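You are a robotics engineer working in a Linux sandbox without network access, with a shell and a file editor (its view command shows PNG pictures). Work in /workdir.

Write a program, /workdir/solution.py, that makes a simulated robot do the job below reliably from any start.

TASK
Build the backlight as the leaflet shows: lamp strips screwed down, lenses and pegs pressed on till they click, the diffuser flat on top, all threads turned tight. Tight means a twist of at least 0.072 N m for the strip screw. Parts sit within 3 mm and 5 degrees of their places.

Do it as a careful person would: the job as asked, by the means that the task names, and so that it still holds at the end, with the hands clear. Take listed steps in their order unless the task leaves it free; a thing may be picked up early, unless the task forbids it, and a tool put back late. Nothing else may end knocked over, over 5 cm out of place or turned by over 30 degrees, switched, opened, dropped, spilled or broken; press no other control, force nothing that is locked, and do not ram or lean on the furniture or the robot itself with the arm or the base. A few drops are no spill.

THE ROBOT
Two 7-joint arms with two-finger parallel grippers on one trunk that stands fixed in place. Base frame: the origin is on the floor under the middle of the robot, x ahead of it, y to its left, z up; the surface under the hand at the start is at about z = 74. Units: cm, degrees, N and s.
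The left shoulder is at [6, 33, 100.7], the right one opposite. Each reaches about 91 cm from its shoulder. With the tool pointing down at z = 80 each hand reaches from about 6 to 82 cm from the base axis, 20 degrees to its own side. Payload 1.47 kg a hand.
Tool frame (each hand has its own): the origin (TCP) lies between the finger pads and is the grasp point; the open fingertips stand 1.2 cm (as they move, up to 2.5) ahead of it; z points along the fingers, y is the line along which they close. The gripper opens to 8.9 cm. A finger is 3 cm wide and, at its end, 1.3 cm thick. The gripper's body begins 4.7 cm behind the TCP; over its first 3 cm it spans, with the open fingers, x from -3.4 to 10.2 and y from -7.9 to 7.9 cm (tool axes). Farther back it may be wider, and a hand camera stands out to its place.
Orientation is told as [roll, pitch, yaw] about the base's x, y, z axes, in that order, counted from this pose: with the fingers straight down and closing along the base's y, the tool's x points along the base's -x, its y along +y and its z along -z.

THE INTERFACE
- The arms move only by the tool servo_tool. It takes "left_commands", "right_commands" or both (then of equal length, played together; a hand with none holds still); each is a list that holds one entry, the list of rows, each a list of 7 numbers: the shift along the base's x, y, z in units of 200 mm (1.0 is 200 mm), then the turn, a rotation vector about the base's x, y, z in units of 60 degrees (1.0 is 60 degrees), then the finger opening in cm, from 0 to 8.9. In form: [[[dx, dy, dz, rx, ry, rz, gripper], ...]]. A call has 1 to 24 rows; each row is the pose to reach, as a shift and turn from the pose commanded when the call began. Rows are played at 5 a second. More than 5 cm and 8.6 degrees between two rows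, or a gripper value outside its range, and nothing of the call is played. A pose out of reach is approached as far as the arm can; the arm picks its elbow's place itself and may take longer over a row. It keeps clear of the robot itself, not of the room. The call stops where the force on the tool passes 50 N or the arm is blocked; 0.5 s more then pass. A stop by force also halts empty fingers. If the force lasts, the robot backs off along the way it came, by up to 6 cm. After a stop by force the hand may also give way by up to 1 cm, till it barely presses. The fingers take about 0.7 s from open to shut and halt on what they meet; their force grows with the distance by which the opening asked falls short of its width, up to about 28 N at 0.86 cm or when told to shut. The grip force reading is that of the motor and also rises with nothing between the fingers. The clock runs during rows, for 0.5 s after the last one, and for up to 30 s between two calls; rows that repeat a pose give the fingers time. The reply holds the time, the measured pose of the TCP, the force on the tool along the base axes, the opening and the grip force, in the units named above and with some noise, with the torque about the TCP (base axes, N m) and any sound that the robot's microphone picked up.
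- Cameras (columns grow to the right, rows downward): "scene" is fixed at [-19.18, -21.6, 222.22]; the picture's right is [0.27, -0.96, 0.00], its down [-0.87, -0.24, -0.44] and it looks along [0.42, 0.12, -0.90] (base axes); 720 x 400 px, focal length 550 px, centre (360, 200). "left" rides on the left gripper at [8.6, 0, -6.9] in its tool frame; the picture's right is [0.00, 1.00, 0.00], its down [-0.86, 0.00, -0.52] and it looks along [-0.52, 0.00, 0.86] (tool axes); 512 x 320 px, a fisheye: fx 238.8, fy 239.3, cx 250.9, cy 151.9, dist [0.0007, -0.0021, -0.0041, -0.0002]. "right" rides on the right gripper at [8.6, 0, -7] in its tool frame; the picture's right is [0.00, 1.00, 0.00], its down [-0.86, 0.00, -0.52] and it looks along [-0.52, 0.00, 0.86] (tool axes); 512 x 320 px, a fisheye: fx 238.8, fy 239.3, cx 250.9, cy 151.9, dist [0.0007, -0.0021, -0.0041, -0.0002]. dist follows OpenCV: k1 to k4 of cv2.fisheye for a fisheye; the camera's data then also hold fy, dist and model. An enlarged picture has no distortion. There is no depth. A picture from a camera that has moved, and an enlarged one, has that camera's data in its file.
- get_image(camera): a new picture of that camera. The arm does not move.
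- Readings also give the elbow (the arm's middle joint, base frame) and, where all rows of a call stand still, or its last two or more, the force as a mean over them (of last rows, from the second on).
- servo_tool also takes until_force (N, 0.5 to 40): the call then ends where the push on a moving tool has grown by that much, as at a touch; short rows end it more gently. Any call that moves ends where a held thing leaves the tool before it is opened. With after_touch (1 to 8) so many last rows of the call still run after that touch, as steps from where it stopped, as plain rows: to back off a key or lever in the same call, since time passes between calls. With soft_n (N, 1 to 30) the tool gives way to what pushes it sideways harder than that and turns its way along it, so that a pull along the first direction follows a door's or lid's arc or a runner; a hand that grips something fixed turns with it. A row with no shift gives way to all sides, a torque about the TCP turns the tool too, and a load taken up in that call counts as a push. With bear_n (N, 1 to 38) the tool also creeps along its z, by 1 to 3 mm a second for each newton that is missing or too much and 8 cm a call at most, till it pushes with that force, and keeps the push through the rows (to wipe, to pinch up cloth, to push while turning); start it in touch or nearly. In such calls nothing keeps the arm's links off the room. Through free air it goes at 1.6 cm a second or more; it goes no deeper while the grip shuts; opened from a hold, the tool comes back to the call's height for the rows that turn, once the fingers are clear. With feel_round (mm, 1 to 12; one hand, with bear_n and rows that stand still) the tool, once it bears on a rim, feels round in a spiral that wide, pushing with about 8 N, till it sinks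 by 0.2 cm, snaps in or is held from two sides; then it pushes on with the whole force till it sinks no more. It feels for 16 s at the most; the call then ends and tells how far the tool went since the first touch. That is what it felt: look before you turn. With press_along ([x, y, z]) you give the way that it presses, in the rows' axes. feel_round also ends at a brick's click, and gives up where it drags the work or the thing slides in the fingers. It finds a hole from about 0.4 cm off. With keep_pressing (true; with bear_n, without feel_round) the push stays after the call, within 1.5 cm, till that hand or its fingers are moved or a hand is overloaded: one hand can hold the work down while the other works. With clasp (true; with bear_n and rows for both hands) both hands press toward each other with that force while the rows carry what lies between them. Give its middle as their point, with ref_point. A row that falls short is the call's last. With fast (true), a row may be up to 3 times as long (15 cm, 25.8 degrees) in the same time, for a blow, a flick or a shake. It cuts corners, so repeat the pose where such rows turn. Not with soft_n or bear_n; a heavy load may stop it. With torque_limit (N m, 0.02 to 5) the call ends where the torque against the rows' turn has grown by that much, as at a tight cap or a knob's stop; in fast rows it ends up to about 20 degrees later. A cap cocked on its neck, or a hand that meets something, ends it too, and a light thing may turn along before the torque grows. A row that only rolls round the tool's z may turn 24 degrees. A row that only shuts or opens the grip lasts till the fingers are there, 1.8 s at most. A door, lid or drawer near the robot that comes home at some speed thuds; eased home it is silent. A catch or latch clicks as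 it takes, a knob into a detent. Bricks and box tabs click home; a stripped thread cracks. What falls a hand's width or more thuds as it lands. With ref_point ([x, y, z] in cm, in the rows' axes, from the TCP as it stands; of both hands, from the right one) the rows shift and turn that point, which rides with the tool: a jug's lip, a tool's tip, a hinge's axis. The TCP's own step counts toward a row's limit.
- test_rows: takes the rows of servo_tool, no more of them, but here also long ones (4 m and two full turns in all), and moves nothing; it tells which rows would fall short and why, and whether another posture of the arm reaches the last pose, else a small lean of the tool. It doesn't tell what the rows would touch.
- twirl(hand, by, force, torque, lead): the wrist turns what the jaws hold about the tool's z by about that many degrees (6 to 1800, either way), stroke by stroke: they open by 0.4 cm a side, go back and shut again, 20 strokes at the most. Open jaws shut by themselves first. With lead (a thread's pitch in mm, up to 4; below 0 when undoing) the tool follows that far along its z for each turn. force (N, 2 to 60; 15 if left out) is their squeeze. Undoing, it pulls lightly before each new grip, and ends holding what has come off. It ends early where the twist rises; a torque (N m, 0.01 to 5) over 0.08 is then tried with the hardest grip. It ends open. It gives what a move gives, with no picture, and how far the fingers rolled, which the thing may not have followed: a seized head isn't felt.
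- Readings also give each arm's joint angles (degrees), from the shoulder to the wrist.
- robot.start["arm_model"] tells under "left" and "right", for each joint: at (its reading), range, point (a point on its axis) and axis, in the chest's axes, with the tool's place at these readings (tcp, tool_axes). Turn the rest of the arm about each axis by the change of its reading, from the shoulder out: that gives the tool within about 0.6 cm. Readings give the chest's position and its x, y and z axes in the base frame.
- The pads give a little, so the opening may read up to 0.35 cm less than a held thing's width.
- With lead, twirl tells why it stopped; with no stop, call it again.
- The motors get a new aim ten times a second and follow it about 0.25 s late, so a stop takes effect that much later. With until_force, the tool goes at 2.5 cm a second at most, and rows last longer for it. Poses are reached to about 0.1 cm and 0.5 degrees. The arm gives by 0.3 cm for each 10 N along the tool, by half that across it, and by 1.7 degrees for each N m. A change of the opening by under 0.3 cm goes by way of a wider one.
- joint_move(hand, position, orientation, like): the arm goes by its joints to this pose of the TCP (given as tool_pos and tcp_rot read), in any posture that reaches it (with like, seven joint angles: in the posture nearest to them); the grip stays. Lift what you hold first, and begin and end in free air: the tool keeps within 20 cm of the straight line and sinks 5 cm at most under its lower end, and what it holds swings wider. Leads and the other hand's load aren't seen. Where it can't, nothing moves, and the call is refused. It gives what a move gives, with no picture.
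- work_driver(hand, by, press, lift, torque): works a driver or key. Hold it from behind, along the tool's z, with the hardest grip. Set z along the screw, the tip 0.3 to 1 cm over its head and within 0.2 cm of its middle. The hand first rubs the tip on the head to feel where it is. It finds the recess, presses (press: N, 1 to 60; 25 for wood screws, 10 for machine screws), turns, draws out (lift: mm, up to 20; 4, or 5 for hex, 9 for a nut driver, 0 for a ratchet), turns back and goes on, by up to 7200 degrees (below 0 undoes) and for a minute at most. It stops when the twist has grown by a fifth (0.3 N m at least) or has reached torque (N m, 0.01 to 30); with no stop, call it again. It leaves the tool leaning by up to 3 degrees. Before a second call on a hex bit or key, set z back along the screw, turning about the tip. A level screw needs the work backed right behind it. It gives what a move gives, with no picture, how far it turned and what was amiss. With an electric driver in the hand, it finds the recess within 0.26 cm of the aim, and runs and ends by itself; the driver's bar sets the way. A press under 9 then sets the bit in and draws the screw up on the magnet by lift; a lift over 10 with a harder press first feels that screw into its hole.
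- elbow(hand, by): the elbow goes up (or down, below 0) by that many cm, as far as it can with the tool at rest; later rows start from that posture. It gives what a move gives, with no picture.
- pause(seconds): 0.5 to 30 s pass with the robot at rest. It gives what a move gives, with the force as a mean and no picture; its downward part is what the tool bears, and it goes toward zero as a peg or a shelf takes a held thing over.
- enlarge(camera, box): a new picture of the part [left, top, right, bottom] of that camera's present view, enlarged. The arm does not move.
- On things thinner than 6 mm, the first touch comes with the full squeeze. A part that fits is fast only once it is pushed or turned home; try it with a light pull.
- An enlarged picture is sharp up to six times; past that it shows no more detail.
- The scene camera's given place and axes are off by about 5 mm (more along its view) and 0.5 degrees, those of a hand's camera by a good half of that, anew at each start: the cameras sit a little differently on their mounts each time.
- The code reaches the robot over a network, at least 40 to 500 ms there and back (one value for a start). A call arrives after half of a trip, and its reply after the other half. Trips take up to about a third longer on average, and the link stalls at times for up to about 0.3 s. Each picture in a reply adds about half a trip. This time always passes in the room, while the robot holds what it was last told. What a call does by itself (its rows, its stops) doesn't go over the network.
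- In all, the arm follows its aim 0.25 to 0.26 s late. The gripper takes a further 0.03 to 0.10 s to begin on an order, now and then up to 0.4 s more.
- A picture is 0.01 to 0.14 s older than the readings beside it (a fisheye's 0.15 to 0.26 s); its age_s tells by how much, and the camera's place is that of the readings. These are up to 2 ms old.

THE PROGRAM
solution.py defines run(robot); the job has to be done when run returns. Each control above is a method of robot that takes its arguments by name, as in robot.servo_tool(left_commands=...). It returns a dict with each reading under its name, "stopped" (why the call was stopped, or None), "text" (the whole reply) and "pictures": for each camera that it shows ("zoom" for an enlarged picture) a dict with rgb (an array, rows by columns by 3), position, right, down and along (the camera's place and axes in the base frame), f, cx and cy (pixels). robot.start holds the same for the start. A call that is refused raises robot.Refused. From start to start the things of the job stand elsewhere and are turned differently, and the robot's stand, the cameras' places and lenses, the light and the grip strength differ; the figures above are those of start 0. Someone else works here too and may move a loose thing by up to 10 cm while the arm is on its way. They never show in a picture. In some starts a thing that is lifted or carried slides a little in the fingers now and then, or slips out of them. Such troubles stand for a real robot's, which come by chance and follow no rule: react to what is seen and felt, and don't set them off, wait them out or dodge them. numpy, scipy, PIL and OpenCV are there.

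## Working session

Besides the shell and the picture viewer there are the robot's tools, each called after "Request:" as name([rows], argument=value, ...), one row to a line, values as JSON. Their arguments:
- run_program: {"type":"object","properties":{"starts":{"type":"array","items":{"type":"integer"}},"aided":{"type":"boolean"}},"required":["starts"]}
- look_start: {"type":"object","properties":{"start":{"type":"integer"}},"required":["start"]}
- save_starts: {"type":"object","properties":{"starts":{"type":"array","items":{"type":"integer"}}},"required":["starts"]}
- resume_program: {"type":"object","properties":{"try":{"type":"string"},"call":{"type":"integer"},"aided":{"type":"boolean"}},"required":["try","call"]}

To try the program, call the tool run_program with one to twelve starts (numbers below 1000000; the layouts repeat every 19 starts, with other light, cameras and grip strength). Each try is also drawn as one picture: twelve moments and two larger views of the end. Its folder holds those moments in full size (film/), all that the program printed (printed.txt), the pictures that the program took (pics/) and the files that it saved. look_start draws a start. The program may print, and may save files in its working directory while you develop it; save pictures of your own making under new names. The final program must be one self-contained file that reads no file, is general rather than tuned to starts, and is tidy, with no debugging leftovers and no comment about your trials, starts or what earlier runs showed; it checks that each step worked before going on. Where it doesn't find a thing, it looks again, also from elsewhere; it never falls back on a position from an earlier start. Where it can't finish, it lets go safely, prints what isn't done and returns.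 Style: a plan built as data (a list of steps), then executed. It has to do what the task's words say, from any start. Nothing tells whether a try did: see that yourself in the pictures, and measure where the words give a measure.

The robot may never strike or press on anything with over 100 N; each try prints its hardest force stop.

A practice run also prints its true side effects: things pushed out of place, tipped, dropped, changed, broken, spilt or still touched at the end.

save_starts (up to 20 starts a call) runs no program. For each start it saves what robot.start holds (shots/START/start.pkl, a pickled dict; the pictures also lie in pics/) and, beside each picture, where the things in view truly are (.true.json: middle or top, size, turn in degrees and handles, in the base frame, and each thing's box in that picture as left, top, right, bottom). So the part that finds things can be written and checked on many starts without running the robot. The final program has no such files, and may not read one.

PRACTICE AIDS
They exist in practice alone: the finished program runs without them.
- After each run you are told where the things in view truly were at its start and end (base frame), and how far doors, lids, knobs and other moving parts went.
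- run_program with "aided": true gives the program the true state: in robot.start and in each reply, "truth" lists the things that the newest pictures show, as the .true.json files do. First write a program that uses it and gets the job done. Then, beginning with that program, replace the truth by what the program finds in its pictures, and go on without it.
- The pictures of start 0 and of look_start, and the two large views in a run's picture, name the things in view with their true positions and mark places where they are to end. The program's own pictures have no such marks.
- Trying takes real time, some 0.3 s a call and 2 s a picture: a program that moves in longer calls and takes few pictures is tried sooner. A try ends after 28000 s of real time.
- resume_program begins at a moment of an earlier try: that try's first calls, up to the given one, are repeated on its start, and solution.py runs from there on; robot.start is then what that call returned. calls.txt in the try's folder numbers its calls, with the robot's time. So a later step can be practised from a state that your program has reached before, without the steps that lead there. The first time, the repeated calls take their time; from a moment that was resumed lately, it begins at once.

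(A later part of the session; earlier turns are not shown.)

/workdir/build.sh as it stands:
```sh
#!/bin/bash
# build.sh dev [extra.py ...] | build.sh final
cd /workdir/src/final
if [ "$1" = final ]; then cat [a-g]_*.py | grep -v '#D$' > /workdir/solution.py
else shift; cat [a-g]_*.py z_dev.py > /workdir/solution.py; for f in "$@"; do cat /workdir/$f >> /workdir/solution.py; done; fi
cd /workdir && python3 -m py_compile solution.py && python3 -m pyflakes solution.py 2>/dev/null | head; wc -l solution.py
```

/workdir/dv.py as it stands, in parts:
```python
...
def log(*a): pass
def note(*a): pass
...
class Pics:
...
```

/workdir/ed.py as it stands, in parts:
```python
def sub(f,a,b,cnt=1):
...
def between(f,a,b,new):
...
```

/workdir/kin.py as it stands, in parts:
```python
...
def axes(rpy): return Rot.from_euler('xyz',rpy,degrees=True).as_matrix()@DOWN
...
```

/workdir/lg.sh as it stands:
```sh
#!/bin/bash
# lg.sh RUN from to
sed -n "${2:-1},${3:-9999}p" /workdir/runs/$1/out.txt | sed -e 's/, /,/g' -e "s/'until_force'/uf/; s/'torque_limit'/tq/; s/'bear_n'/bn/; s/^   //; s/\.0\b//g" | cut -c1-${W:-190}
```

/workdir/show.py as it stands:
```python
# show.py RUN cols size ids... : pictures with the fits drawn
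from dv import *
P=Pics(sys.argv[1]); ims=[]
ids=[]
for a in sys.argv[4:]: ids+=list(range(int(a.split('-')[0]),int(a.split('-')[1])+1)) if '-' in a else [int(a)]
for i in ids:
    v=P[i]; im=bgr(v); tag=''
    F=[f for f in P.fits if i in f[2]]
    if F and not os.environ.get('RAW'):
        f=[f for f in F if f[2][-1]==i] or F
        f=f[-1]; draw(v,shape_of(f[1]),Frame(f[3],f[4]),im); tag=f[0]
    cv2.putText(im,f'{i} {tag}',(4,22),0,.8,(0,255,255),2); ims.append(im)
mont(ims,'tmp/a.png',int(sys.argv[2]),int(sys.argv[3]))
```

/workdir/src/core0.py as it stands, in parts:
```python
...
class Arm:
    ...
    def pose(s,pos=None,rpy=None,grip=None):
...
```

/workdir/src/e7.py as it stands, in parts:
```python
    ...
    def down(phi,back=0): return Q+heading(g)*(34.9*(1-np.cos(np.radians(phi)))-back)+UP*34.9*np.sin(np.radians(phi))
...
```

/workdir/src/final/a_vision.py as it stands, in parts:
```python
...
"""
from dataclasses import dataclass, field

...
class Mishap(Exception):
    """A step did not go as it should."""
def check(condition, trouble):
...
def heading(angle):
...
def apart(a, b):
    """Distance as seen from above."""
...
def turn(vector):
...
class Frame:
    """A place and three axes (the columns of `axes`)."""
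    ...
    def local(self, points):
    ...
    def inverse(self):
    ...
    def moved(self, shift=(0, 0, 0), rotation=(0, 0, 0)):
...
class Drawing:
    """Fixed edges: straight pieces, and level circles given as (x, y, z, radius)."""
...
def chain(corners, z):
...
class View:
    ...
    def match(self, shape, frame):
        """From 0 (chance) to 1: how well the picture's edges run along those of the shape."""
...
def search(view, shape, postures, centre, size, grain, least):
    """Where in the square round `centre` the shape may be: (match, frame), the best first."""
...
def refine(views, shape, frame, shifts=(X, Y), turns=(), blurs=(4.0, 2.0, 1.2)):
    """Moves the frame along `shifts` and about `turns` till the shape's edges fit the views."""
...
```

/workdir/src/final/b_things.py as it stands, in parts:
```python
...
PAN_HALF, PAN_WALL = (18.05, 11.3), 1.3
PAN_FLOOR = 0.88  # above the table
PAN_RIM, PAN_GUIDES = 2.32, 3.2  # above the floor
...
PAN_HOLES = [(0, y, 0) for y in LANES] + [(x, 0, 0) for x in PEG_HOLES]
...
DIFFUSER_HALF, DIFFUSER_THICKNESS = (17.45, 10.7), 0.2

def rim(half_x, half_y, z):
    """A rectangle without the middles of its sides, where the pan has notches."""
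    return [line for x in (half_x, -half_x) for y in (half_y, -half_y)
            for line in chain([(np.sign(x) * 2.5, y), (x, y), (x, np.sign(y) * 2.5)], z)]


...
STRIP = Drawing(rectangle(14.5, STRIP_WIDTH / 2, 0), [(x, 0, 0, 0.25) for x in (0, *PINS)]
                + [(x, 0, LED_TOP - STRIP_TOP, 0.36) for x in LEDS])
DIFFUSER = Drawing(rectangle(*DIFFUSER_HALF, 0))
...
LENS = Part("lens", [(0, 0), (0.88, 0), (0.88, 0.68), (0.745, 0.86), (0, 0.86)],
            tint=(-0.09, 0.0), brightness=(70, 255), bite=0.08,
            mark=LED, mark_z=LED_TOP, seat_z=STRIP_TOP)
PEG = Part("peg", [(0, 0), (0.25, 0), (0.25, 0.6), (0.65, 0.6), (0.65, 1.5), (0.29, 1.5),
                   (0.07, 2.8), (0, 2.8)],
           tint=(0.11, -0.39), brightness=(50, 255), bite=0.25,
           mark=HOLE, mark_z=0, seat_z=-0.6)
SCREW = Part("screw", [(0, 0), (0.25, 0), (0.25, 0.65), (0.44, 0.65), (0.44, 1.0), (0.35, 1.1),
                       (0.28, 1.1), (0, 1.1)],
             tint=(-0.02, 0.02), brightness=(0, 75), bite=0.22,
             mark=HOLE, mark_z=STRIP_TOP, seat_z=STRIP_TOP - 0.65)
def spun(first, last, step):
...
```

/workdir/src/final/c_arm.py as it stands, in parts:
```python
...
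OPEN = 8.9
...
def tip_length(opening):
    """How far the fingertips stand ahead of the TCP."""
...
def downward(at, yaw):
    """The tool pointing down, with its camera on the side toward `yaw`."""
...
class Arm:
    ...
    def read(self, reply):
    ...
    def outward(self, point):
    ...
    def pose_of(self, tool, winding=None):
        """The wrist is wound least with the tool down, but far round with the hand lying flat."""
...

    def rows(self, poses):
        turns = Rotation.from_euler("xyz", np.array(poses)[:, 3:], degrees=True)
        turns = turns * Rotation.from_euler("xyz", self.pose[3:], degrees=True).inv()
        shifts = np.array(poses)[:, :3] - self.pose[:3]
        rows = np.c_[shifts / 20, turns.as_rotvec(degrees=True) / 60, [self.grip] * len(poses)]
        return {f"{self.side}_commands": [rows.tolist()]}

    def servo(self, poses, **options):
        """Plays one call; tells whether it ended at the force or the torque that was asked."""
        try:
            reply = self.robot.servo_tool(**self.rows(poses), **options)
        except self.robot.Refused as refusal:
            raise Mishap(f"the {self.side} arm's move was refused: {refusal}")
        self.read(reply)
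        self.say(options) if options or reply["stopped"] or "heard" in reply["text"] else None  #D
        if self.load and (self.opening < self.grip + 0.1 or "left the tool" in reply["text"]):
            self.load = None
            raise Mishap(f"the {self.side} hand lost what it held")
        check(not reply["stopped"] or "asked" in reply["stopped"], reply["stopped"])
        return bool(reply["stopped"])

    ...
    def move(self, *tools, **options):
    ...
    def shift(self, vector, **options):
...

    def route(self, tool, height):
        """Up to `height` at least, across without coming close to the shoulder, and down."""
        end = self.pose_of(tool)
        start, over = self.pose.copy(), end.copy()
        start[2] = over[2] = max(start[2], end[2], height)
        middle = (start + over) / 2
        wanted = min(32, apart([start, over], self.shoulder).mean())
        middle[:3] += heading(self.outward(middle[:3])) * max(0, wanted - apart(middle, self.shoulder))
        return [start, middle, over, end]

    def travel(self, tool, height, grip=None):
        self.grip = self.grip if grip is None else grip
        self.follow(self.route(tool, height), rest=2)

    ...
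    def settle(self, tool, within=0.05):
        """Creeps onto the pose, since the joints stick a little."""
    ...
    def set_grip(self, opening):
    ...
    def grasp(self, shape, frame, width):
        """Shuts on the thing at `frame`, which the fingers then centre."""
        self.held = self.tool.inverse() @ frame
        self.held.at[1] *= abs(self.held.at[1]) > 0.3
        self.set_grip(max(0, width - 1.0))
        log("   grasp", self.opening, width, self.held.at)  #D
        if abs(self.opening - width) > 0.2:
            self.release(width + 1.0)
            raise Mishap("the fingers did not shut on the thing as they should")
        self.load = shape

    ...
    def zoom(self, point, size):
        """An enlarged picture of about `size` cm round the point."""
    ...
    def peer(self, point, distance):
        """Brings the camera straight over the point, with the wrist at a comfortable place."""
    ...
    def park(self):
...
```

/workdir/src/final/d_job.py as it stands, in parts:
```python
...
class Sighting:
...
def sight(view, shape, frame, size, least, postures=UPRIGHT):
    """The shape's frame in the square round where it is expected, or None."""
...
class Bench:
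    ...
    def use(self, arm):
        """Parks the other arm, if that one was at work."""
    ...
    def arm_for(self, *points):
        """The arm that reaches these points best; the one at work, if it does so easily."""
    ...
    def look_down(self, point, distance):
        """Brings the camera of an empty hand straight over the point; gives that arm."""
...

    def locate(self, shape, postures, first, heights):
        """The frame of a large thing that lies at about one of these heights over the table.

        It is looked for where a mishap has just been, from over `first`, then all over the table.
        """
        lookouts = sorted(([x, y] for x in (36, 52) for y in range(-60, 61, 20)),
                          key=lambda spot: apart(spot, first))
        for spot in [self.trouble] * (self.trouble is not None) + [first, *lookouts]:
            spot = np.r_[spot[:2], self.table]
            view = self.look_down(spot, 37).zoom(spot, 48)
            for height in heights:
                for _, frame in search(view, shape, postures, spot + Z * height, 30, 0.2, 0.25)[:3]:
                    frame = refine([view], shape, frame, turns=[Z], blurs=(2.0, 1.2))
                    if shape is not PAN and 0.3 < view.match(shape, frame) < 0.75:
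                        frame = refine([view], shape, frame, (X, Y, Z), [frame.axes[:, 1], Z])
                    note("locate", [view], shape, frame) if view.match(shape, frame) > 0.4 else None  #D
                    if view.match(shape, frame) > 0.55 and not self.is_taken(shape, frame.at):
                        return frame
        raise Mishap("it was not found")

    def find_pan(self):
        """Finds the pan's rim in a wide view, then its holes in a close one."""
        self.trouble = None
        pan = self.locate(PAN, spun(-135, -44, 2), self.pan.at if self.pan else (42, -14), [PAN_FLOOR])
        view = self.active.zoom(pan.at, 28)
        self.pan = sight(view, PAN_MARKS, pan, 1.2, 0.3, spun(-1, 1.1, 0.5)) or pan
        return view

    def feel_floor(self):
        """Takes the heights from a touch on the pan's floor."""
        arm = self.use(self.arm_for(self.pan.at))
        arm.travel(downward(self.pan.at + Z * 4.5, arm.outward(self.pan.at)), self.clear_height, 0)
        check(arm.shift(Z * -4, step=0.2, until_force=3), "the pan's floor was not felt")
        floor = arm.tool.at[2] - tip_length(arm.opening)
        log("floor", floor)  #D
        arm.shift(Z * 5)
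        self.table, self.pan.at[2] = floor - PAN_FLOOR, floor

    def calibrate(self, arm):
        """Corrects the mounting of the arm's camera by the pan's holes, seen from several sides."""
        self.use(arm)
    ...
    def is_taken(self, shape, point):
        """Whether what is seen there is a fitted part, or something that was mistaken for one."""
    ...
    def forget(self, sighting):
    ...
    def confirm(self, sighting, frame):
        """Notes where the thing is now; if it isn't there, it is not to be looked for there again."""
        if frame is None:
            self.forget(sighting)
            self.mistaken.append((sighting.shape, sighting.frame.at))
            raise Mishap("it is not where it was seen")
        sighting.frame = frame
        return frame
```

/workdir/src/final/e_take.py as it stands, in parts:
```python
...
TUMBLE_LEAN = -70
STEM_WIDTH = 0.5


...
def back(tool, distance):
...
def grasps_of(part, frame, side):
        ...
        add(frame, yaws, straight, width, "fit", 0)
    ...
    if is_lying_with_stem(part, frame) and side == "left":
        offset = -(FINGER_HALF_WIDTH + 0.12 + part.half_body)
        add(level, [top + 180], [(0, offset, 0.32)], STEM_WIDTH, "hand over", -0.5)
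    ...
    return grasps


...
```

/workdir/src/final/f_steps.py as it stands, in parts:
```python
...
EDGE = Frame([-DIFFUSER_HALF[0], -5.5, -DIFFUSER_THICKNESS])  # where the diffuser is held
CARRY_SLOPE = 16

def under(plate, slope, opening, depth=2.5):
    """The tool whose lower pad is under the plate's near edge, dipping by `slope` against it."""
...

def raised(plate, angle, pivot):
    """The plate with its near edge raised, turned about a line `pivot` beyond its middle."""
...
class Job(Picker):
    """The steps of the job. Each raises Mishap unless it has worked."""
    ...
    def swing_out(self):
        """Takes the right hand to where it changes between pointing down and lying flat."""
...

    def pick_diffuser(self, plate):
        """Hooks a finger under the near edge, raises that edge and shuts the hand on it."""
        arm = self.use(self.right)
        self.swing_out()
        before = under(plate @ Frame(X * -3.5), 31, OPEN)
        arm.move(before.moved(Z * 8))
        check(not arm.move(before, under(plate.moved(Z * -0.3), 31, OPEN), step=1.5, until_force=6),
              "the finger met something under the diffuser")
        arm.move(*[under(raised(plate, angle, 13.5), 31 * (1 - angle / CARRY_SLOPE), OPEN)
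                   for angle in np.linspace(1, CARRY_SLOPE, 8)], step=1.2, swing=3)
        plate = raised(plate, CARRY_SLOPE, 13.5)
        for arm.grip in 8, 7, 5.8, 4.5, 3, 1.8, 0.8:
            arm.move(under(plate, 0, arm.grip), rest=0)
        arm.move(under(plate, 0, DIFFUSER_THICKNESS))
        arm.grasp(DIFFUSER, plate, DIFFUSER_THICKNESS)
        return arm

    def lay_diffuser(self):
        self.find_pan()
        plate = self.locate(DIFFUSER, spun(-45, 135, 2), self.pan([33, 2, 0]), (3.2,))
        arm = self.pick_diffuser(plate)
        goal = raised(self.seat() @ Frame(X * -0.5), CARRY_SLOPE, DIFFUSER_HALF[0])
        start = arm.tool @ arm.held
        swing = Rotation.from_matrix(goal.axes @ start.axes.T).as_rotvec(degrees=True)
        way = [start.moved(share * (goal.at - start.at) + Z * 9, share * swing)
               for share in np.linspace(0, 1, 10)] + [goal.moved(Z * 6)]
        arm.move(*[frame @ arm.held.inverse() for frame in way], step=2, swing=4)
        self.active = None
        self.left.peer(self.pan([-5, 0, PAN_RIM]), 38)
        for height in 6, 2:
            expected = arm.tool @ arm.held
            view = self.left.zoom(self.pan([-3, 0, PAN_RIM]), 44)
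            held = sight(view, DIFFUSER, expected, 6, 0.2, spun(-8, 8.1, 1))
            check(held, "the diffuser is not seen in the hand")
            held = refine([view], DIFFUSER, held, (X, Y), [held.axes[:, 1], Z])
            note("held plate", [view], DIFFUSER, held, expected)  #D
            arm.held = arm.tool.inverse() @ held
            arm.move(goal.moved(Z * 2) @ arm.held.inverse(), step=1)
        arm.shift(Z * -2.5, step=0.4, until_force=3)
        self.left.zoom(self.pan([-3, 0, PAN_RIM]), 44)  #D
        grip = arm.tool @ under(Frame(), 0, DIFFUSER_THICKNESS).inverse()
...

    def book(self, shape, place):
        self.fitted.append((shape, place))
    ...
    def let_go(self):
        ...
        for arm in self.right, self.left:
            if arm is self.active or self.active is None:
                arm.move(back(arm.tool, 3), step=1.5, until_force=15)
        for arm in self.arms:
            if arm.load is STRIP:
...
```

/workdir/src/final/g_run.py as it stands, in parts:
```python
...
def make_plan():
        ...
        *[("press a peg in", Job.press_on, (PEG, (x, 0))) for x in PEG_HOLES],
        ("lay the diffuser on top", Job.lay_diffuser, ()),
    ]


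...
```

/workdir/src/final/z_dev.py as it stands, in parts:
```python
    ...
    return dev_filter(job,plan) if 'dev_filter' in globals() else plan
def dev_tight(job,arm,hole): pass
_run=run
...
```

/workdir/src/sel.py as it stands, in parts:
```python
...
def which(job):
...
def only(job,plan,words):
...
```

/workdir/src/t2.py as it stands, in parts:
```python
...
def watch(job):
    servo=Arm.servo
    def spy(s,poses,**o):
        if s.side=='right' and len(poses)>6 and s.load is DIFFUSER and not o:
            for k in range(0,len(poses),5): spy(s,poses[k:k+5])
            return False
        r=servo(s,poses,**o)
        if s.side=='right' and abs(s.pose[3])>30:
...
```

```bash
cd /workdir && W=130 ./lg.sh 021_start1 | head -12;  ./lg.sh 021_start1 | tail -8; cat runs/021_start1/calls.txt | head -32 | tr '\n' ';'; python3 - <<'E'
import sys; sys.argv=['x','021_start1','4','320','3-10']
exec(open('show.py').read())
E
```

```text
START 1
== find the pan and set the cameras right ()
locate PAN [3] [0.71] [39.54,-3.74,74.88] y-91.8 t0 TRUE [39.3,-5.4] [74,78] -92 0
sight PAN_MARKS [4] NONE
> l {uf: 3} [39.58,-3.71,77.32,-0,0.1,-47.5] F [-0.6,-0.2,0.5] w 0.01 STOP
floor 74.89
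!! MISHAP find the pan and set the cameras right the left camera saw too few of the pan's holes
> l {uf: 15} [39.78,2.27,86.87,-0.1,-0.3,-142.3] F [0,0.2,0.1] w 8.91 
> l {uf: 15} [45.48,5.94,99.43,0.2,-18.7,-147.4] F [-0.5,-0.7,0.2] w 8.91 
== find the pan and set the cameras right ()
locate PAN [3] [0.71] [39.54,-3.74,74.88] y-91.8 t0 TRUE [39.3,-5.4] [74,78] -92 0
sight PAN_MARKS [4] NONE
> l {uf: 3} [39.58,-3.71,77.32,-0,0.1,-47.5] F [-0.6,-0.2,0.5] w 0.01 STOP
floor 74.89
!! MISHAP find the pan and set the cameras right the left camera saw too few of the pan's holes
> l {uf: 15} [39.78,2.27,86.87,-0.1,-0.3,-142.3] F [0,0.2,0.1] w 8.91 
> l {uf: 15} [45.48,5.94,99.43,0.2,-18.7,-147.4] F [-0.5,-0.7,0.2] w 8.91 
1 0.1 s get_image;2 0.3 s get_image;3 5.0 s servo_tool;4 8.4 s servo_tool;5 13.2 s servo_tool;6 15.6 s servo_tool;7 15.7 s enlarge;8 18.7 s enlarge;9 23.7 s servo_tool;10 26.8 s servo_tool;11 28.1 s servo_tool;12 30.3 s servo_tool;13 30.4 s enlarge;14 32.7 s servo_tool;15 32.8 s enlarge;16 37.3 s servo_tool;17 37.4 s enlarge;18 41.5 s servo_tool;19 41.6 s enlarge;20 45.9 s servo_tool;21 46.0 s enlarge;22 48.3 s servo_tool;23 50.9 s servo_tool;24 51.0 s enlarge;25 52.0 s enlarge;26 53.2 s enlarge;27 54.4 s enlarge;28 57.2 s servo_tool;29 61.8 s servo_tool;30 65.1 s servo_tool;31 66.9 s servo_tool;
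```

View /workdir/tmp/a.png

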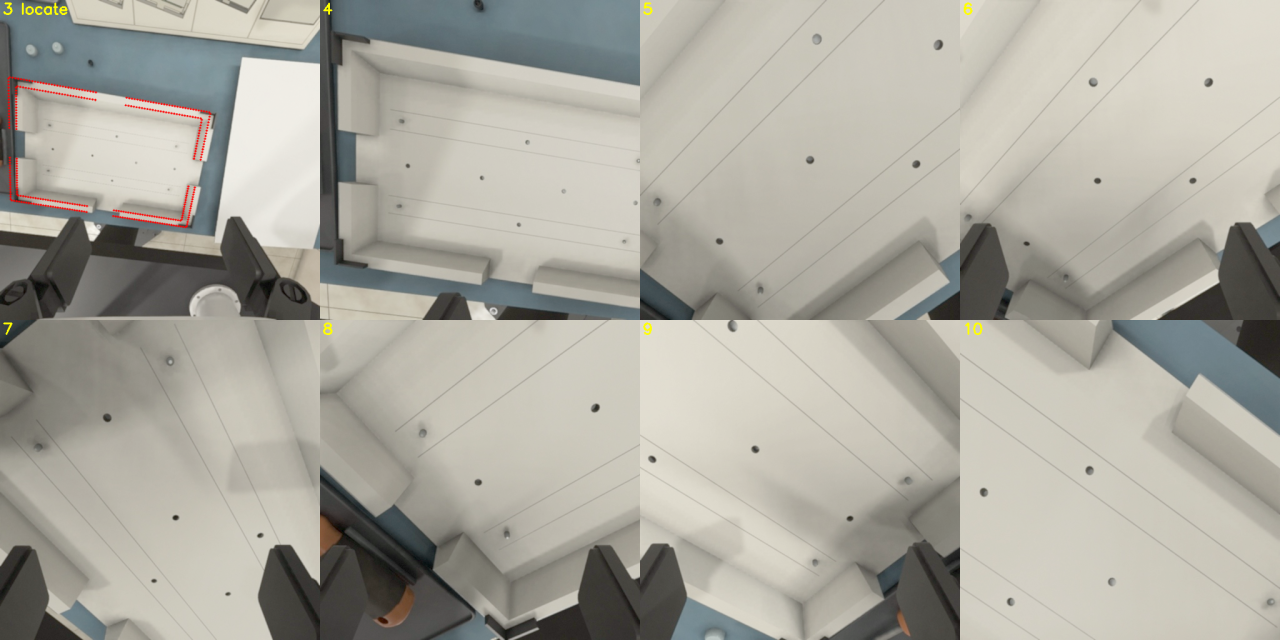

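```bash
cd /workdir && python3 - <<'E'
from ed import *
between('b_things.py','def rim(','HOLE = ','''def rim_piece(x, y):
    """The top of the pan's wall at one corner, up to the notches in the sides next to it."""
    outer, inner = PAN_HALF, np.subtract(PAN_HALF, PAN_WALL)
    corners = [(2.5, inner[1]), inner, (inner[0], 2.5), (outer[0], 2.5), outer, (2.5, outer[1])]
    return chain(np.multiply(corners + corners[:1] * (y < 0), [x, y]).tolist(), PAN_RIM)


PAN = Drawing([line for x in (1, -1) for y in (1, -1) for line in rim_piece(x, y)])
''')
between('d_job.py','    def locate(','    def feel_floor','''    def locate(self, shape, postures, first, heights):
        """The frame of a large thing that lies at about one of these heights over the table.

        It is looked for where a mishap has just been, from over `first`, then all over the table.
        """
        lookouts = sorted(([x, y] for x in (36, 52) for y in range(-60, 61, 20)),
                          key=lambda spot: apart(spot, first))
        for spot in [self.trouble] * (self.trouble is not None) + [first, *lookouts]:
            spot = np.r_[spot[:2], self.table]
            view = self.look_down(spot, 37).zoom(spot, 48)
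            fits = []
            for height in heights:
                for _, frame in search(view, shape, postures, spot + Z * height, 30, 0.2, 0.25)[:4]:
                    frame = refine([view], shape, frame, turns=[Z], blurs=(2.0, 1.2))
                    if shape is not PAN and 0.3 < view.match(shape, frame) < 0.75:
                        frame = refine([view], shape, frame, (X, Y, Z), [frame.axes[:, 1], Z])
                    fits += [] if self.is_taken(shape, frame.at) else [frame]
            best = max(fits, key=lambda fit: view.match(shape, fit), default=None)
            note("locate", [view], shape, best)  #D
            if best and view.match(shape, best) > 0.55:
                return best
        raise Mishap("it was not found")

    def marks(self):
        """The round things that show in the pan: fitted parts, and the holes that are still open."""
        parts = [(*(place + Z * shape.half_body), shape.radius)
                 for shape, place in self.fitted if shape is not STRIP]
        holes = [(*hole, 0.25) for hole in PAN_HOLES if all(apart(hole, part) > 1 for part in parts)]
        marks = Drawing(circles=parts + holes)
        marks.name = "PAN_MARKS"  #D
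        return marks

    def find_pan(self):
        """Finds the pan's rim in a wide view, then the marks on its floor in a close one."""
        self.trouble = None
        pan = self.locate(PAN, spun(-135, -44, 2), self.pan.at if self.pan else (42, -14), [PAN_FLOOR])
        view = self.active.zoom(pan.at, 28)
        self.pan = sight(view, self.marks(), pan, 4, 0.4, spun(-1, 1.1, 0.5)) or pan
        return view

''')
sub('c_arm.py','''        if self.load and (self.opening < self.grip + 0.1 or "left the tool" in reply["text"]):
            self.load = None
            raise Mishap(f"the {self.side} hand lost what it held")
        check(''','''        dropped = "left the tool" in reply["text"]
        if self.load and (dropped or self.opening < self.grip + 0.1):
            self.load = None
            raise Mishap(f"the {self.side} hand lost what it held")
        if dropped:  # the robot tells late of a loss that is known already
            return self.servo(poses, **options)
        check(''')
sub('e_take.py','STEM_WIDTH = 0.5','STEM_WIDTH = 0.5\nSTEM_GAP = 0.45  # fingers come down round a stem this far from the body, then slide up to it')
sub('e_take.py','FINGER_HALF_WIDTH + 0.12 + part.half_body','FINGER_HALF_WIDTH + STEM_GAP + part.half_body')
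sub('e_take.py','''                self.forget(sighting)
                arm.grasp''','''                self.forget(sighting)
                if grasp.purpose == "hand over":
                    arm.set_grip(STEM_WIDTH + 0.4)
                    arm.settle(tool @ Frame(X * -STEM_GAP), within=0.07)
                arm.grasp''')
sub('z_dev.py',"def dev_tight(job,arm,hole): pass","def dev_tight(job,arm,hole): pass")
E
python3 - <<'E'
from dv import *
for run in ('021_start1','020_start1','020_start6','020_start2','020_start3'):
    P=Pics(run); v=P[3]; spot=np.array([42,-14,74.])
    for sc,fr in search(v,PAN,spun(-135,-44,2),spot+Z*.88,30,.2,.25)[:4]:
        f=refine([v],PAN,fr,turns=[Z],blurs=(2,1.2)); print(run,round(sc,2),round(v.match(PAN,f),2),f.at.round(2),round(f.yaw,1))
E
sed -i "s/^def shape_of(n): .*/def shape_of(n): return Drawing(circles=[(*h,.25) for h in PAN_HOLES]) if n=='PAN_MARKS' else globals()[n.upper()]/" dv.py
cat >> src/t2.py <<'E'
LYING_AT={2:(58.06,14.54,153),10:(61.96,0.34,0),3:(65.9,22.1,53)}
def seed(job,x,y,top): job.sightings=[Sighting(PEG,Frame([x,y,74.7],turn(Z*top)@turn(Y*90)),0.8)]
def dev_filter(job,plan):
    k=which(job); log('START',k)
    job.wanted[STRIP]=job.wanted[SCREW]=job.wanted[LENS]=0
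    if k in LYING_AT:
        job.wanted[PEG]=1
        return plan[:1]+[('seed',seed,LYING_AT[k]),plan[-4]]
    watch(job)
    return only(job,plan,['diffuser'])
E
./build.sh dev src/sel.py src/t2.py
```

```text
021_start1 0.76 0.66 [39.53 -3.74 74.88] -91.8
021_start1 0.63 0.61 [38.02 -4.82 74.88] -91.7
021_start1 0.6 0.61 [39.46 -6.22 74.88] -91.7
021_start1 0.59 0.56 [38.07 -3.4  74.88] -91.7
020_start1 0.77 0.66 [39.53 -3.73 74.88] -91.7
020_start1 0.64 0.62 [38.01 -4.83 74.88] -91.5
020_start1 0.6 0.61 [39.47 -6.21 74.88] -91.7
020_start1 0.59 0.56 [38.05 -3.43 74.88] -91.7
020_start6 0.7 0.77 [ 47.46 -15.99  74.88] -90.2
020_start6 0.63 0.66 [ 48.81 -16.02  74.88] -90.1
020_start6 0.61 0.64 [ 47.46 -14.8   74.88] -90.2
020_start6 0.6 0.63 [ 47.45 -17.21  74.88] -90.2
020_start2 0.78 0.81 [ 39.09 -15.03  74.88] -94.9
020_start2 0.65 0.66 [ 40.4  -15.14  74.88] -94.8
020_start2 0.64 0.65 [ 38.97 -16.3   74.88] -94.9
020_start2 0.63 0.65 [ 39.2  -13.72  74.88] -94.8
020_start3 0.65 0.69 [42.64 -9.83 74.88] -89.3
020_start3 0.57 0.54 [ 42.66 -11.1   74.88] -89.3
020_start3 0.56 0.55 [ 42.67 -12.83  74.88] -89.2
020_start3 0.55 0.49 [42.59 -7.84 74.88] -89.2
1516 solution.py
```

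Request:
run_program(starts=[1,2,10], aided=true)

```text
start 1: the program ran to its end; ended at 144 s after 75 calls; force stops 0; side effects: none; picture: runs/022_start1/film.png
truly, at the start (base frame, cm): backlight pan middle [39.3, -5.4, 76.0], turned -92.0 degrees; diffuser plate middle [42.7, -38.1, 77.1], turned -177.0 degrees; lamp strip middle [44.8, 35.7, 76.1], turned 0.0 degrees; lamp strip middle [44.8, 32.3, 76.1], turned 0.0 degrees; strip screw middle [56.2, 0.3, 74.5], turned -38.0 degrees; lamp lens middle [42.9, 28.9, 74.8], turned 131.0 degrees; lamp lens middle [57.9, 6.5, 74.4], turned 131.0 degrees; lamp lens middle [50.9, 41.0, 74.4], turned -19.0 degrees; lamp lens middle [56.9, 11.2, 74.4], turned -135.0 degrees; lamp lens middle [61.8, 30.5, 74.4], turned -32.0 degrees; lamp lens middle [27.5, 34.0, 74.4], turned -130.0 degrees; lamp lens middle [62.8, 26.0, 74.4], turned -67.0 degrees; lamp lens middle [57.8, 39.6, 74.4], turned 11.0 degrees; support peg middle [46.3, 41.0, 75.4], turned -58.0 degrees; support peg middle [32.0, 39.7, 75.4], turned 138.0 degrees; support peg middle [42.4, 24.2, 75.8], turned 96.0 degrees
truly, at the end (base frame, cm): backlight pan middle [39.3, -5.4, 76.0], turned -92.0 degrees; diffuser plate middle [46.2, -38.1, 77.1], turned -178.0 degrees; lamp strip middle [44.8, 35.7, 76.1], turned 0.0 degrees; lamp strip middle [44.8, 32.3, 76.1], turned 0.0 degrees; strip screw middle [65.7, 12.2, 74.9], turned 58.0 degrees; lamp lens middle [42.9, 28.9, 74.8], turned 131.0 degrees; lamp lens middle [57.9, 6.5, 74.4], turned 131.0 degrees; lamp lens middle [50.9, 41.0, 74.4], turned -19.0 degrees; lamp lens middle [56.9, 11.2, 74.4], turned -135.0 degrees; lamp lens middle [61.8, 30.5, 74.4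], turned -32.0 degrees; lamp lens middle [27.5, 34.0, 74.4], turned -130.0 degrees; lamp lens middle [62.8, 26.0, 74.4], turned -67.0 degrees; lamp lens middle [57.8, 39.6, 74.4], turned 11.0 degrees; support peg middle [46.3, 41.0, 75.4], turned -58.0 degrees; support peg middle [32.0, 39.7, 75.4], turned 138.0 degrees; support peg middle [42.4, 24.2, 75.8], turned 96.0 degrees
lay the diffuser on top: the right hand lost what it held
Not done: lay the diffuser on top

start 2: the program ran to its end; ended at 146 s after 79 calls; force stops 0; side effects: bl prop3 is still touched; picture: runs/022_start2/film.png
truly, at the start (base frame, cm): backlight pan middle [39.0, -15.4, 76.0], turned -95.0 degrees; diffuser plate middle [40.8, -48.0, 77.1], turned -180.0 degrees; lamp strip middle [39.8, 25.7, 76.1], turned 0.0 degrees; lamp strip middle [39.8, 22.3, 76.1], turned 0.0 degrees; strip screw middle [37.6, 12.1, 74.9], turned -92.0 degrees; lamp lens middle [34.6, 29.5, 74.4], turned 29.0 degrees; lamp lens middle [21.9, 2.2, 74.4], turned 93.0 degrees; lamp lens middle [56.7, 10.0, 74.4], turned 69.0 degrees; lamp lens middle [54.8, -6.3, 74.4], turned 103.0 degrees; lamp lens middle [23.2, -1.9, 74.4], turned -164.0 degrees; lamp lens middle [47.5, 31.0, 74.4], turned -47.0 degrees; lamp lens middle [48.0, 19.9, 74.8], turned -157.0 degrees; lamp lens middle [55.4, -19.2, 74.4], turned 132.0 degrees; support peg middle [57.5, 23.9, 75.4], turned -76.0 degrees; support peg middle [22.2, 21.9, 75.4], turned -60.0 degrees; support peg middle [57.8, 1.2, 75.4], turned -152.0 degrees
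truly, at the end (base frame, cm): backlight pan middle [39.0, -15.4, 76.0], turned -95.0 degrees; diffuser plate middle [40.8, -48.0, 77.1], turned -180.0 degrees; lamp strip middle [39.8, 25.7, 76.1], turned 0.0 degrees; lamp strip middle [39.8, 22.3, 76.1], turned 0.0 degrees; lamp lens middle [34.6, 29.5, 74.4], turned 29.0 degrees; lamp lens middle [21.9, 2.2, 74.4], turned 93.0 degrees; lamp lens middle [56.7, 10.0, 74.4], turned 69.0 degrees; lamp lens middle [54.8, -6.3, 74.4], turned 103.0 degrees; lamp lens middle [23.2, -1.9, 74.4], turned -164.0 degrees; lamp lens middle [47.5, 31.0, 74.4], turned -47.0 degrees; lamp lens middle [48.0, 19.9, 74.8], turned -157.0 degrees; lamp lens middle [55.4, -19.2, 74.4], turned 132.0 degrees; support peg middle [57.5, 23.9, 75.4], turned -76.0 degrees; support peg middle [22.2, 21.9, 75.4], turned -60.0 degrees; support peg middle [57.8, 1.2, 75.4], turned -152.0 degrees; support peg middle [37.0, -2.7, 86.7], turned 56.0 degrees
press a peg in: the left arm fell short
while recovering: the left arm fell short
CRASH

start 10: the program ran to its end; ended at 214 s after 113 calls; force stops 0; side effects: none; picture: runs/022_start10/film.png
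truly, at the start (base frame, cm): backlight pan middle [38.2, -25.2, 76.0], turned -91.0 degrees; diffuser plate middle [42.4, -58.5, 77.1], turned 175.0 degrees; lamp strip middle [44.8, 15.7, 76.1], turned 0.0 degrees; lamp strip middle [44.8, 12.3, 76.1], turned 0.0 degrees; strip screw middle [43.2, 7.1, 74.9], turned -149.0 degrees; lamp lens middle [27.4, 15.1, 74.4], turned 75.0 degrees; lamp lens middle [57.6, 19.4, 74.4], turned 42.0 degrees; lamp lens middle [34.9, 21.1, 74.4], turned -131.0 degrees; lamp lens middle [61.6, -21.8, 74.4], turned -168.0 degrees; lamp lens middle [27.8, 11.2, 74.4], turned -21.0 degrees; lamp lens middle [53.4, 21.2, 74.4], turned 98.0 degrees; lamp lens middle [44.7, 20.1, 74.4], turned 172.0 degrees; lamp lens middle [61.9, -30.8, 74.4], turned 80.0 degrees; support peg middle [54.8, -15.1, 75.4], turned 143.0 degrees; support peg middle [62.3, 0.3, 74.6], turned 89.0 degrees; support peg middle [29.9, 20.8, 75.4], turned 44.0 degrees
truly, at the end (base frame, cm): backlight pan middle [38.1, -25.2, 76.0], turned -91.0 degrees; diffuser plate middle [42.4, -58.5, 77.1], turned 175.0 degrees; lamp strip middle [44.7, 15.8, 76.1], turned 0.0 degrees; lamp strip middle [44.8, 12.4, 76.1], turned 0.0 degrees; strip screw middle [43.2, 7.2, 74.9], turned -148.0 degrees; strip screw middle [64.9, 9.0, 75.3], turned -37.0 degrees; lamp lens middle [27.4, 15.1, 74.4], turned 75.0 degrees; lamp lens middle [57.6, 19.4, 74.4], turned 42.0 degrees; lamp lens middle [34.9, 21.1, 74.4], turned -131.0 degrees; lamp lens middle [61.6, -21.8, 74.4], turned -168.0 degrees; lamp lens middle [27.8, 11.2, 74.4], turned -21.0 degrees; lamp lens middle [53.4, 21.2, 74.4], turned 98.0 degrees; lamp lens middle [44.7, 20.1, 74.4], turned 172.0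 degrees; lamp lens middle [61.9, -30.8, 74.4], turned 80.0 degrees; support peg middle [54.8, -15.1, 75.4], turned 143.0 degrees; support peg middle [38.3, -20.7, 75.7], turned -114.0 degrees
```

```bash
cd /workdir; W=220 ./lg.sh 022_start1 | grep "^D\|grasp\|MISH"; ./lg.sh 022_start2 | grep -v "sight HOLE\|scan \|settled" | awk '/== press/{n++} n>=1' | head -50
```

```text
D [25.54,-43.85,88.34,-63.6,-17.1,-235.8] w 8.88 0 [0.03,0.01,-0.03] [([42.7,-38.1,77.1],-177,0,[77,77.2])]
D [28.84,-43.61,80.05,-63.9,-17.5,-235.7] w 8.88 0.1 [-0.03,0.01,0] [([42.7,-38.1,77.1],-177,0,[77,77.2])]
D [29.1,-43.7,89.38,-76.5,-9,-232.8] w 8.88 0.1 [-0.01,-0.01,-0.01] [([43.9,-38,80.2],-177,17,[74.8,85.5])]
D [28.81,-43.87,89.3,-77.1,-8.9,-232.7] w 8 0.2 [0,-0.01,-0.02] [([44.3,-38,80.1],-177,18,[74.7,85.6])]
D [28.34,-44.13,88.75,-76.5,-9,-232.8] w 7.01 0.2 [0.01,0.02,0] [([44.8,-38.1,79.9],-177,18,[74.5,85.3])]
D [28.05,-44.28,88.23,-77,-9.3,-232.7] w 5.82 0.4 [0.01,0.02,-0.01] [([45.3,-38,79.8],-178,18,[74.3,85.2])]
D [27.65,-44.42,87.74,-76.8,-9.2,-232.8] w 4.52 0.8 [-0.04,0,0.03] [([45.9,-38,79.6],-178,18,[74.1,85.1])]
D [27.37,-44.44,86.99,-76.8,-9.2,-232.8] w 3.03 0 [0.02,0.02,-0.02] [([46.2,-38.1,77.1],-178,0,[77,77.2])]
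D [27.12,-44.54,86.43,-76.8,-9.1,-232.8] w 1.84 0.1 [-0.02,0,0] [([46.2,-38.1,77.1],-178,0,[77,77.2])]
D [27.02,-44.49,85.97,-76.7,-8.7,-232.7] w 0.86 0.1 [0.05,0.01,0.01] [([46.2,-38.1,77.1],-178,0,[77,77.2])]
D [26.94,-44.56,85.66,-76.8,-9.2,-232.8] w 0.86 0.1 [-0.02,-0.02,0.03] [([46.2,-38.1,77.1],-178,0,[77,77.2])]
D [26.94,-44.55,85.67,-76.8,-9.2,-232.8] w 0.03 22 [0,-0.02,0.03] [([46.2,-38.1,77.1],-178,0,[77,77.2])]
grasp 0.03 0.2 [-5.49,0,17.46]
!! MISHAP lay the diffuser on top the right hand lost what it held
D [24.75,-46.44,95.29,-76.8,-9.5,-233] w 0.03 22.8 [0,0,0] [([46.2,-38.1,77.1],-178,0,[77,77.2])]
== press a peg in ((-4.5,0),)
identify peg [15] [0.78] [58.09,14.52,74.87] y153.7 t90
grasp hand over yaw -26.28 lean 0 offset -2.5 w 0.5 risk 2.86 refused 0
sight peg [16] [0.67] [58.26,14.45,74.87] y153.7 t90 d [0.17,-0.07,0]
   fits [(89,0.73),(91,0.59)]
hover peg [15,16] [0.79,0.67] [58.08,14.53,74.67] y153.7 t89 d [-0.01,0,-0.2]
> l {uf: 4} [60.15,13.41,78.27,0.2,-0.1,-26.3] F [0,-0.4,0.4] w 1.25 
> l {uf: 3} [60.37,13.42,77.32,-0.3,0,-26.4] F [-0.3,0.5,0.5] w 1.25 STOP
blocked [-0.04,0.02,0.47] 74.81
grasp move yaw -26.46 lean -45 offset -1.3 w 1.3 risk 4.59 refused 0
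sight peg [17] [0.72] [58.1,14.54,74.67] y153.7 t89 d [0.02,0.01,0]
   fits [(89,0.74),(91,0.53)]
hover peg [15,17] [0.76,0.72] [58.1,14.54,74.63] y154 t89 d [0.01,0.01,-0.04]
> l {uf: 4} [56.67,15.27,77.96,-0.2,-44.8,-26.3] F [0.1,-1.3,0.1] w 2.03 
> l {uf: 3} [57.53,14.86,77.13,-0.4,-44.9,-26.2] F [0.7,-1.3,-0.4] w 2.03 
grasp 1.28 1.3 [-1.3,0,2.23]
> l {uf: 8} [57.54,14.92,80.06,-0.4,-44.9,-26.1] F [-0.2,-1.3,-0.2] w 1.28 
> l {uf: 3} [39.87,-6.26,78.89,-0.4,-45.3,-109.6] F [0.6,0.9,0.3] w 1.28 
> l {uf: 2} [39.97,-6.33,77.78,-0.3,-45.3,-109.6] F [-0.5,-0.2,1.1] w 1.28 STOP
identify peg [18] [0.68] [39.68,-6.92,75.55] y70.4 t90
grasp hand over yaw -109.58 lean 0 offset -2.5 w 0.5 risk 0.83 refused 0
sight peg [19] [0.65] [39.69,-6.95,75.55] y70.4 t90 d [0.01,-0.03,0]
   fits [(90,0.66),(90,0.55)]
hover peg [18,19] [0.68,0.63] [39.7,-6.92,75.53] y70.6 t90 d [0.01,-0,-0.03]
> l {uf: 4} [38.96,-9.24,79.23,0.1,0.3,-109.7] F [-0.5,0.2,-0.3] w 1.27 
> l {uf: 3} [38.86,-9.23,77.71,-0.1,0.2,-109.2] F [-0.5,-0.2,-0.1] w 1.27 
grasp 0.43 0.5 [-2.09,-0,2.2]
> l {uf: 8} [38.93,-9.01,80.81,-0.1,0.1,-109.7] F [0,1.1,0.8] w 0.43 
!! MISHAP press a peg in the left arm fell short
> l {uf: 15} [39.17,-4.59,87.82,0,14.7,-41.2] F [0.4,-1.2,-0.3] w 0.43 
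!! RECOVER the left arm fell short
> l {uf: 15} [39.2,-4.53,88.21,-0,14.7,-41.1] F [0.6,-0.2,0.4] w 0.43 
Traceback (most recent call last):
  File "solution.py",line 1463,in run
 try: _run(robot)
      ~~~~^^^^^^^
  File "solution.py",line 1395,in run
 job.withdraw()
 ~~~~~~~~~~~~^^
  File "solution.py",line 1348,in withdraw
 self.let_go()
 ~~~~~~~~~~~^^
  File "solution.py",line 1330,in let_go
 arm.move(back(arm.tool,3),step=1.5,until_force=15)
 ~~~~~~~~^^^^^^^^^^^^^^^^^^^^^^^^^^^^^^^^^^^^^^^^^^^^^
  File "solution.py",line 478,in move
 return self.follow([self.pose_of(tool) for tool in tools],**options)
        ~~~~~~~~~~~^^^^^^^^^^^^^^^^^^^^^^^^^^^^^^^^^^^^^^^^^^^^^^^^^^^
  File "solution.py",line 472,in follow
 check(np.linalg.norm(miss[:3]) < 2 and abs(wrap(miss[3:])).max() < 20,
```

```bash
cd /workdir && python3 - <<'E'
from ed import *
sub('a_vision.py','from dataclasses','from contextlib import suppress\nfrom dataclasses')
between('c_arm.py','    def rows(','        self.read(reply)','''    def rows(self, poses, grips=None):
        turns = Rotation.from_euler("xyz", np.array(poses)[:, 3:], degrees=True)
        turns = turns * Rotation.from_euler("xyz", self.pose[3:], degrees=True).inv()
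        shifts = np.array(poses)[:, :3] - self.pose[:3]
        grips = grips or [self.grip] * len(poses)
        rows = np.c_[shifts / 20, turns.as_rotvec(degrees=True) / 60, grips]
        return {f"{self.side}_commands": [rows.tolist()]}

    def servo(self, poses, grips=None, **options):
        """Plays one call; tells whether it ended at the force or the torque that was asked."""
        try:
            reply = self.robot.servo_tool(**self.rows(poses, grips), **options)
        except self.robot.Refused as refusal:
            raise Mishap(f"the {self.side} arm's move was refused: {refusal}")
''')
sub('c_arm.py','return self.servo(poses, **options)','return self.servo(poses, grips, **options)')
between('c_arm.py','    def route(','    def travel','''    def route(self, tool, height):
        """Up to `height` at least, across with little lean and wide of the shoulder, and down."""
        end = self.pose_of(tool)
        start, over = self.pose.copy(), end.copy()
        start[2] = over[2] = max(start[2], end[2], height)
        first, last = (np.r_[p[:4], np.clip(p[4], -20, 1), p[5]] for p in (start, over))
        middle = (first + last) / 2
        lack = min(32, apart([start, over], self.shoulder).mean()) - apart(middle, self.shoulder)
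        middle[:3] += heading(self.outward(middle[:3])) * max(0, lack)
        stops = [start, first, middle, last, over, end]
        return [a for a, b in zip(stops, stops[1:]) if (a != b).any()] + [end]
''' + '\n')
sub('c_arm.py','if abs(self.opening - width) > 0.2:','if abs(self.opening - width) > min(0.2, width / 2):')
sub('f_steps.py','CARRY_SLOPE = 16','CARRY_SLOPE, HOOK_SLOPE, SLIDE_SLOPE = 13, 31, 50')
between('f_steps.py','    def pick_diffuser(','    def book(','''    def pick_diffuser(self, plate):
        """Hooks a finger under the near edge, raises that a little, and shuts the hand on it."""
        arm = self.use(self.right)
        self.swing_out()
        before = under(plate @ Frame(X * -3.5), HOOK_SLOPE, OPEN)
        arm.move(before.moved(Z * 8))
        sight(arm.zoom(plate(X * -6), 30), DIFFUSER, plate, 3, 0.3)  #D
        hooked = under(plate.moved(Z * -0.3), HOOK_SLOPE, OPEN)
        check(not arm.move(before, hooked, step=1.5, until_force=6), "the finger met something under it")
        arm.move(*[under(raised(plate, angle, 13.5), slope - angle, OPEN)
                   for angle, slope in np.linspace((1, HOOK_SLOPE), (5, CARRY_SLOPE), 5)],
                 step=1.2, swing=4, rest=0)
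        arm.grasp(DIFFUSER, arm.tool @ PINCHED, DIFFUSER_THICKNESS)
        return arm

    def see_held_diffuser(self):
        """The left camera tells how the plate has sagged and slid in the right hand."""
        arm = self.right
        view = self.left.zoom(self.pan([-1, 0, PAN_RIM]), 50)
        guesses = [raised(arm.tool @ arm.held, sag, -DIFFUSER_HALF[0]) for sag in (0, 4, 8)]
        fits = [sight(view, DIFFUSER, guess, 12, 0.2, spun(-16, 16.1, 2)) for guess in guesses]
        fits = [refine([view], DIFFUSER, fit, (X, Y, Z), (X, Y, Z)) for fit in fits if fit]
        plate = max(fits, key=lambda fit: view.match(DIFFUSER, fit), default=None)
        note("held plate", [view], DIFFUSER, plate, arm.tool @ arm.held)  #D
        check(plate and view.match(DIFFUSER, plate) > 0.5, "it is not seen in the hand")
        arm.held = arm.tool.inverse() @ plate
        return plate

    def lower_diffuser(self):
        """With the far edge on the pan: opens the hand, lowers the near edge and slips out."""
        arm, seat = self.right, self.seat()
        plate, hinge = arm.tool @ PINCHED, seat @ Frame(X * DIFFUSER_HALF[0])
        grips = np.linspace(DIFFUSER_THICKNESS, OPEN, 14).tolist()
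        arm.load, arm.grip = None, OPEN
        arm.servo([arm.pose_of(under(plate, 0, grip)) for grip in grips[1:] + [OPEN]], grips)
        fall = np.degrees(np.arcsin(seat.local((plate @ EDGE).at)[2] / (2 * DIFFUSER_HALF[0]))) - 5
        arm.move(*[under(hinge @ Frame(axes=turn(Y * -angle)) @ hinge.inverse() @ plate, slope, OPEN)
                   for angle, slope in np.linspace((0, 0), (fall, fall + SLIDE_SLOPE - plate.tilt), 9)],
                 step=1.2, swing=5)
        away = -seat.axes[:, 0]
        arm.shift(2.6 * away - 1.8 * Z, step=0.5, until_force=5)
        arm.shift(2 * away + Z, step=1)
        arm.shift(Z * 10)
        self.swing_out()
        arm.park()

    def lay_diffuser(self):
        plate = self.locate(DIFFUSER, spun(-45, 135, 2), self.pan([33, 2, 0]), (3.2,))
        arm = self.pick_diffuser(plate)
        self.active = self.left
        self.find_pan()
        self.left.peer(self.pan([-8, 0, PAN_RIM]), 40)
        short = self.seat() @ Frame(X * -0.6)
        start, goal = arm.tool @ arm.held, raised(short, CARRY_SLOPE, DIFFUSER_HALF[0])
        swing = Rotation.from_matrix(goal.axes @ start.axes.T).as_rotvec(degrees=True)
        way = [start.moved(share * (goal.at - start.at) + Z * 8, share * swing)
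               for share in np.linspace(0, 1, 10)]
        arm.move(*[frame @ arm.held.inverse() for frame in way], step=2, swing=4)
        for height in 2.0, 1.3:
            goal = raised(short, self.see_held_diffuser().tilt, DIFFUSER_HALF[0])
            arm.move(goal.moved(Z * height) @ arm.held.inverse(), step=1, swing=2)
        arm.settle(goal.moved(Z * 1.3) @ arm.held.inverse())
        self.see_held_diffuser()  #D
        arm.shift(Z * -1.6, step=0.3)
        self.see_held_diffuser()  #D
        arm.shift(short.axes[:, 0] * 0.7, step=0.1, until_force=2)
        self.see_held_diffuser()  #D
        self.lower_diffuser()

    def seat_diffuser(self):
        """Slides the plate about under the fingertips till it lies flat between the guides."""
        seat = self.seat()
        for _ in range(6):
            view = self.look_down(seat.at, 36).zoom(seat.at, 46)
            plate = sight(view, DIFFUSER, seat, 12, 0.5, spun(-16, 16.1, 1))
            check(plate, "it is not on the pan")
            arm = self.use(self.arm_for(seat.at))
            tool = downward(plate.at + Z * tip_length(OPEN), self.pan.yaw + 90)
            arm.travel(tool.moved(Z * 2), self.clear_height, OPEN)
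            arm.shift(Z * -2.5, step=0.15, until_force=2)
            log("   seat", seat.local(plate.at), plate.yaw - seat.yaw, arm.tool.at[2] - tool.at[2])  #D
            if arm.tool.at[2] - tool.at[2] < 0.15 and apart(plate.at, seat.at) < 0.3:
                return arm.shift(Z * 5)
            slide = seat @ plate.inverse()
            arm.move(slide @ arm.tool, step=0.2, swing=1, bear_n=4)
            arm.shift(Z * 5)
        raise Mishap("it does not drop between the guides")

''')
sub('f_steps.py','''def raised(''','''PINCHED = under(Frame(), 0, DIFFUSER_THICKNESS).inverse()  # the plate in the shut hand


def raised(''')
sub('f_steps.py','''            if arm is self.active or self.active is None:
                arm.move(back(arm.tool, 3), step=1.5, until_force=15)''','''            if arm is self.active or self.active is None:
                with suppress(Mishap):
                    arm.move(back(arm.tool, 3), step=1.5, until_force=15)''')
sub('g_run.py','''        ("lay the diffuser on top", Job.lay_diffuser, ()),
''','''        ("lay the diffuser on top", Job.lay_diffuser, ()),
        ("seat the diffuser between the guides", Job.seat_diffuser, ()),
''')
E
python3 - <<'E'
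s=open('/workdir/src/t2.py').read()
s=s.replace("def spy(s,poses,**o):","def spy(s,poses,grips=None,**o):").replace("and not o:","and not o and not grips and 0:").replace("r=servo(s,poses,**o)","r=servo(s,poses,grips,**o)").replace("plan[-4]","plan[-5]")
open('/workdir/src/t2.py','w').write(s)
E
./build.sh dev src/sel.py src/t2.py
```

```text
1552 solution.py
```

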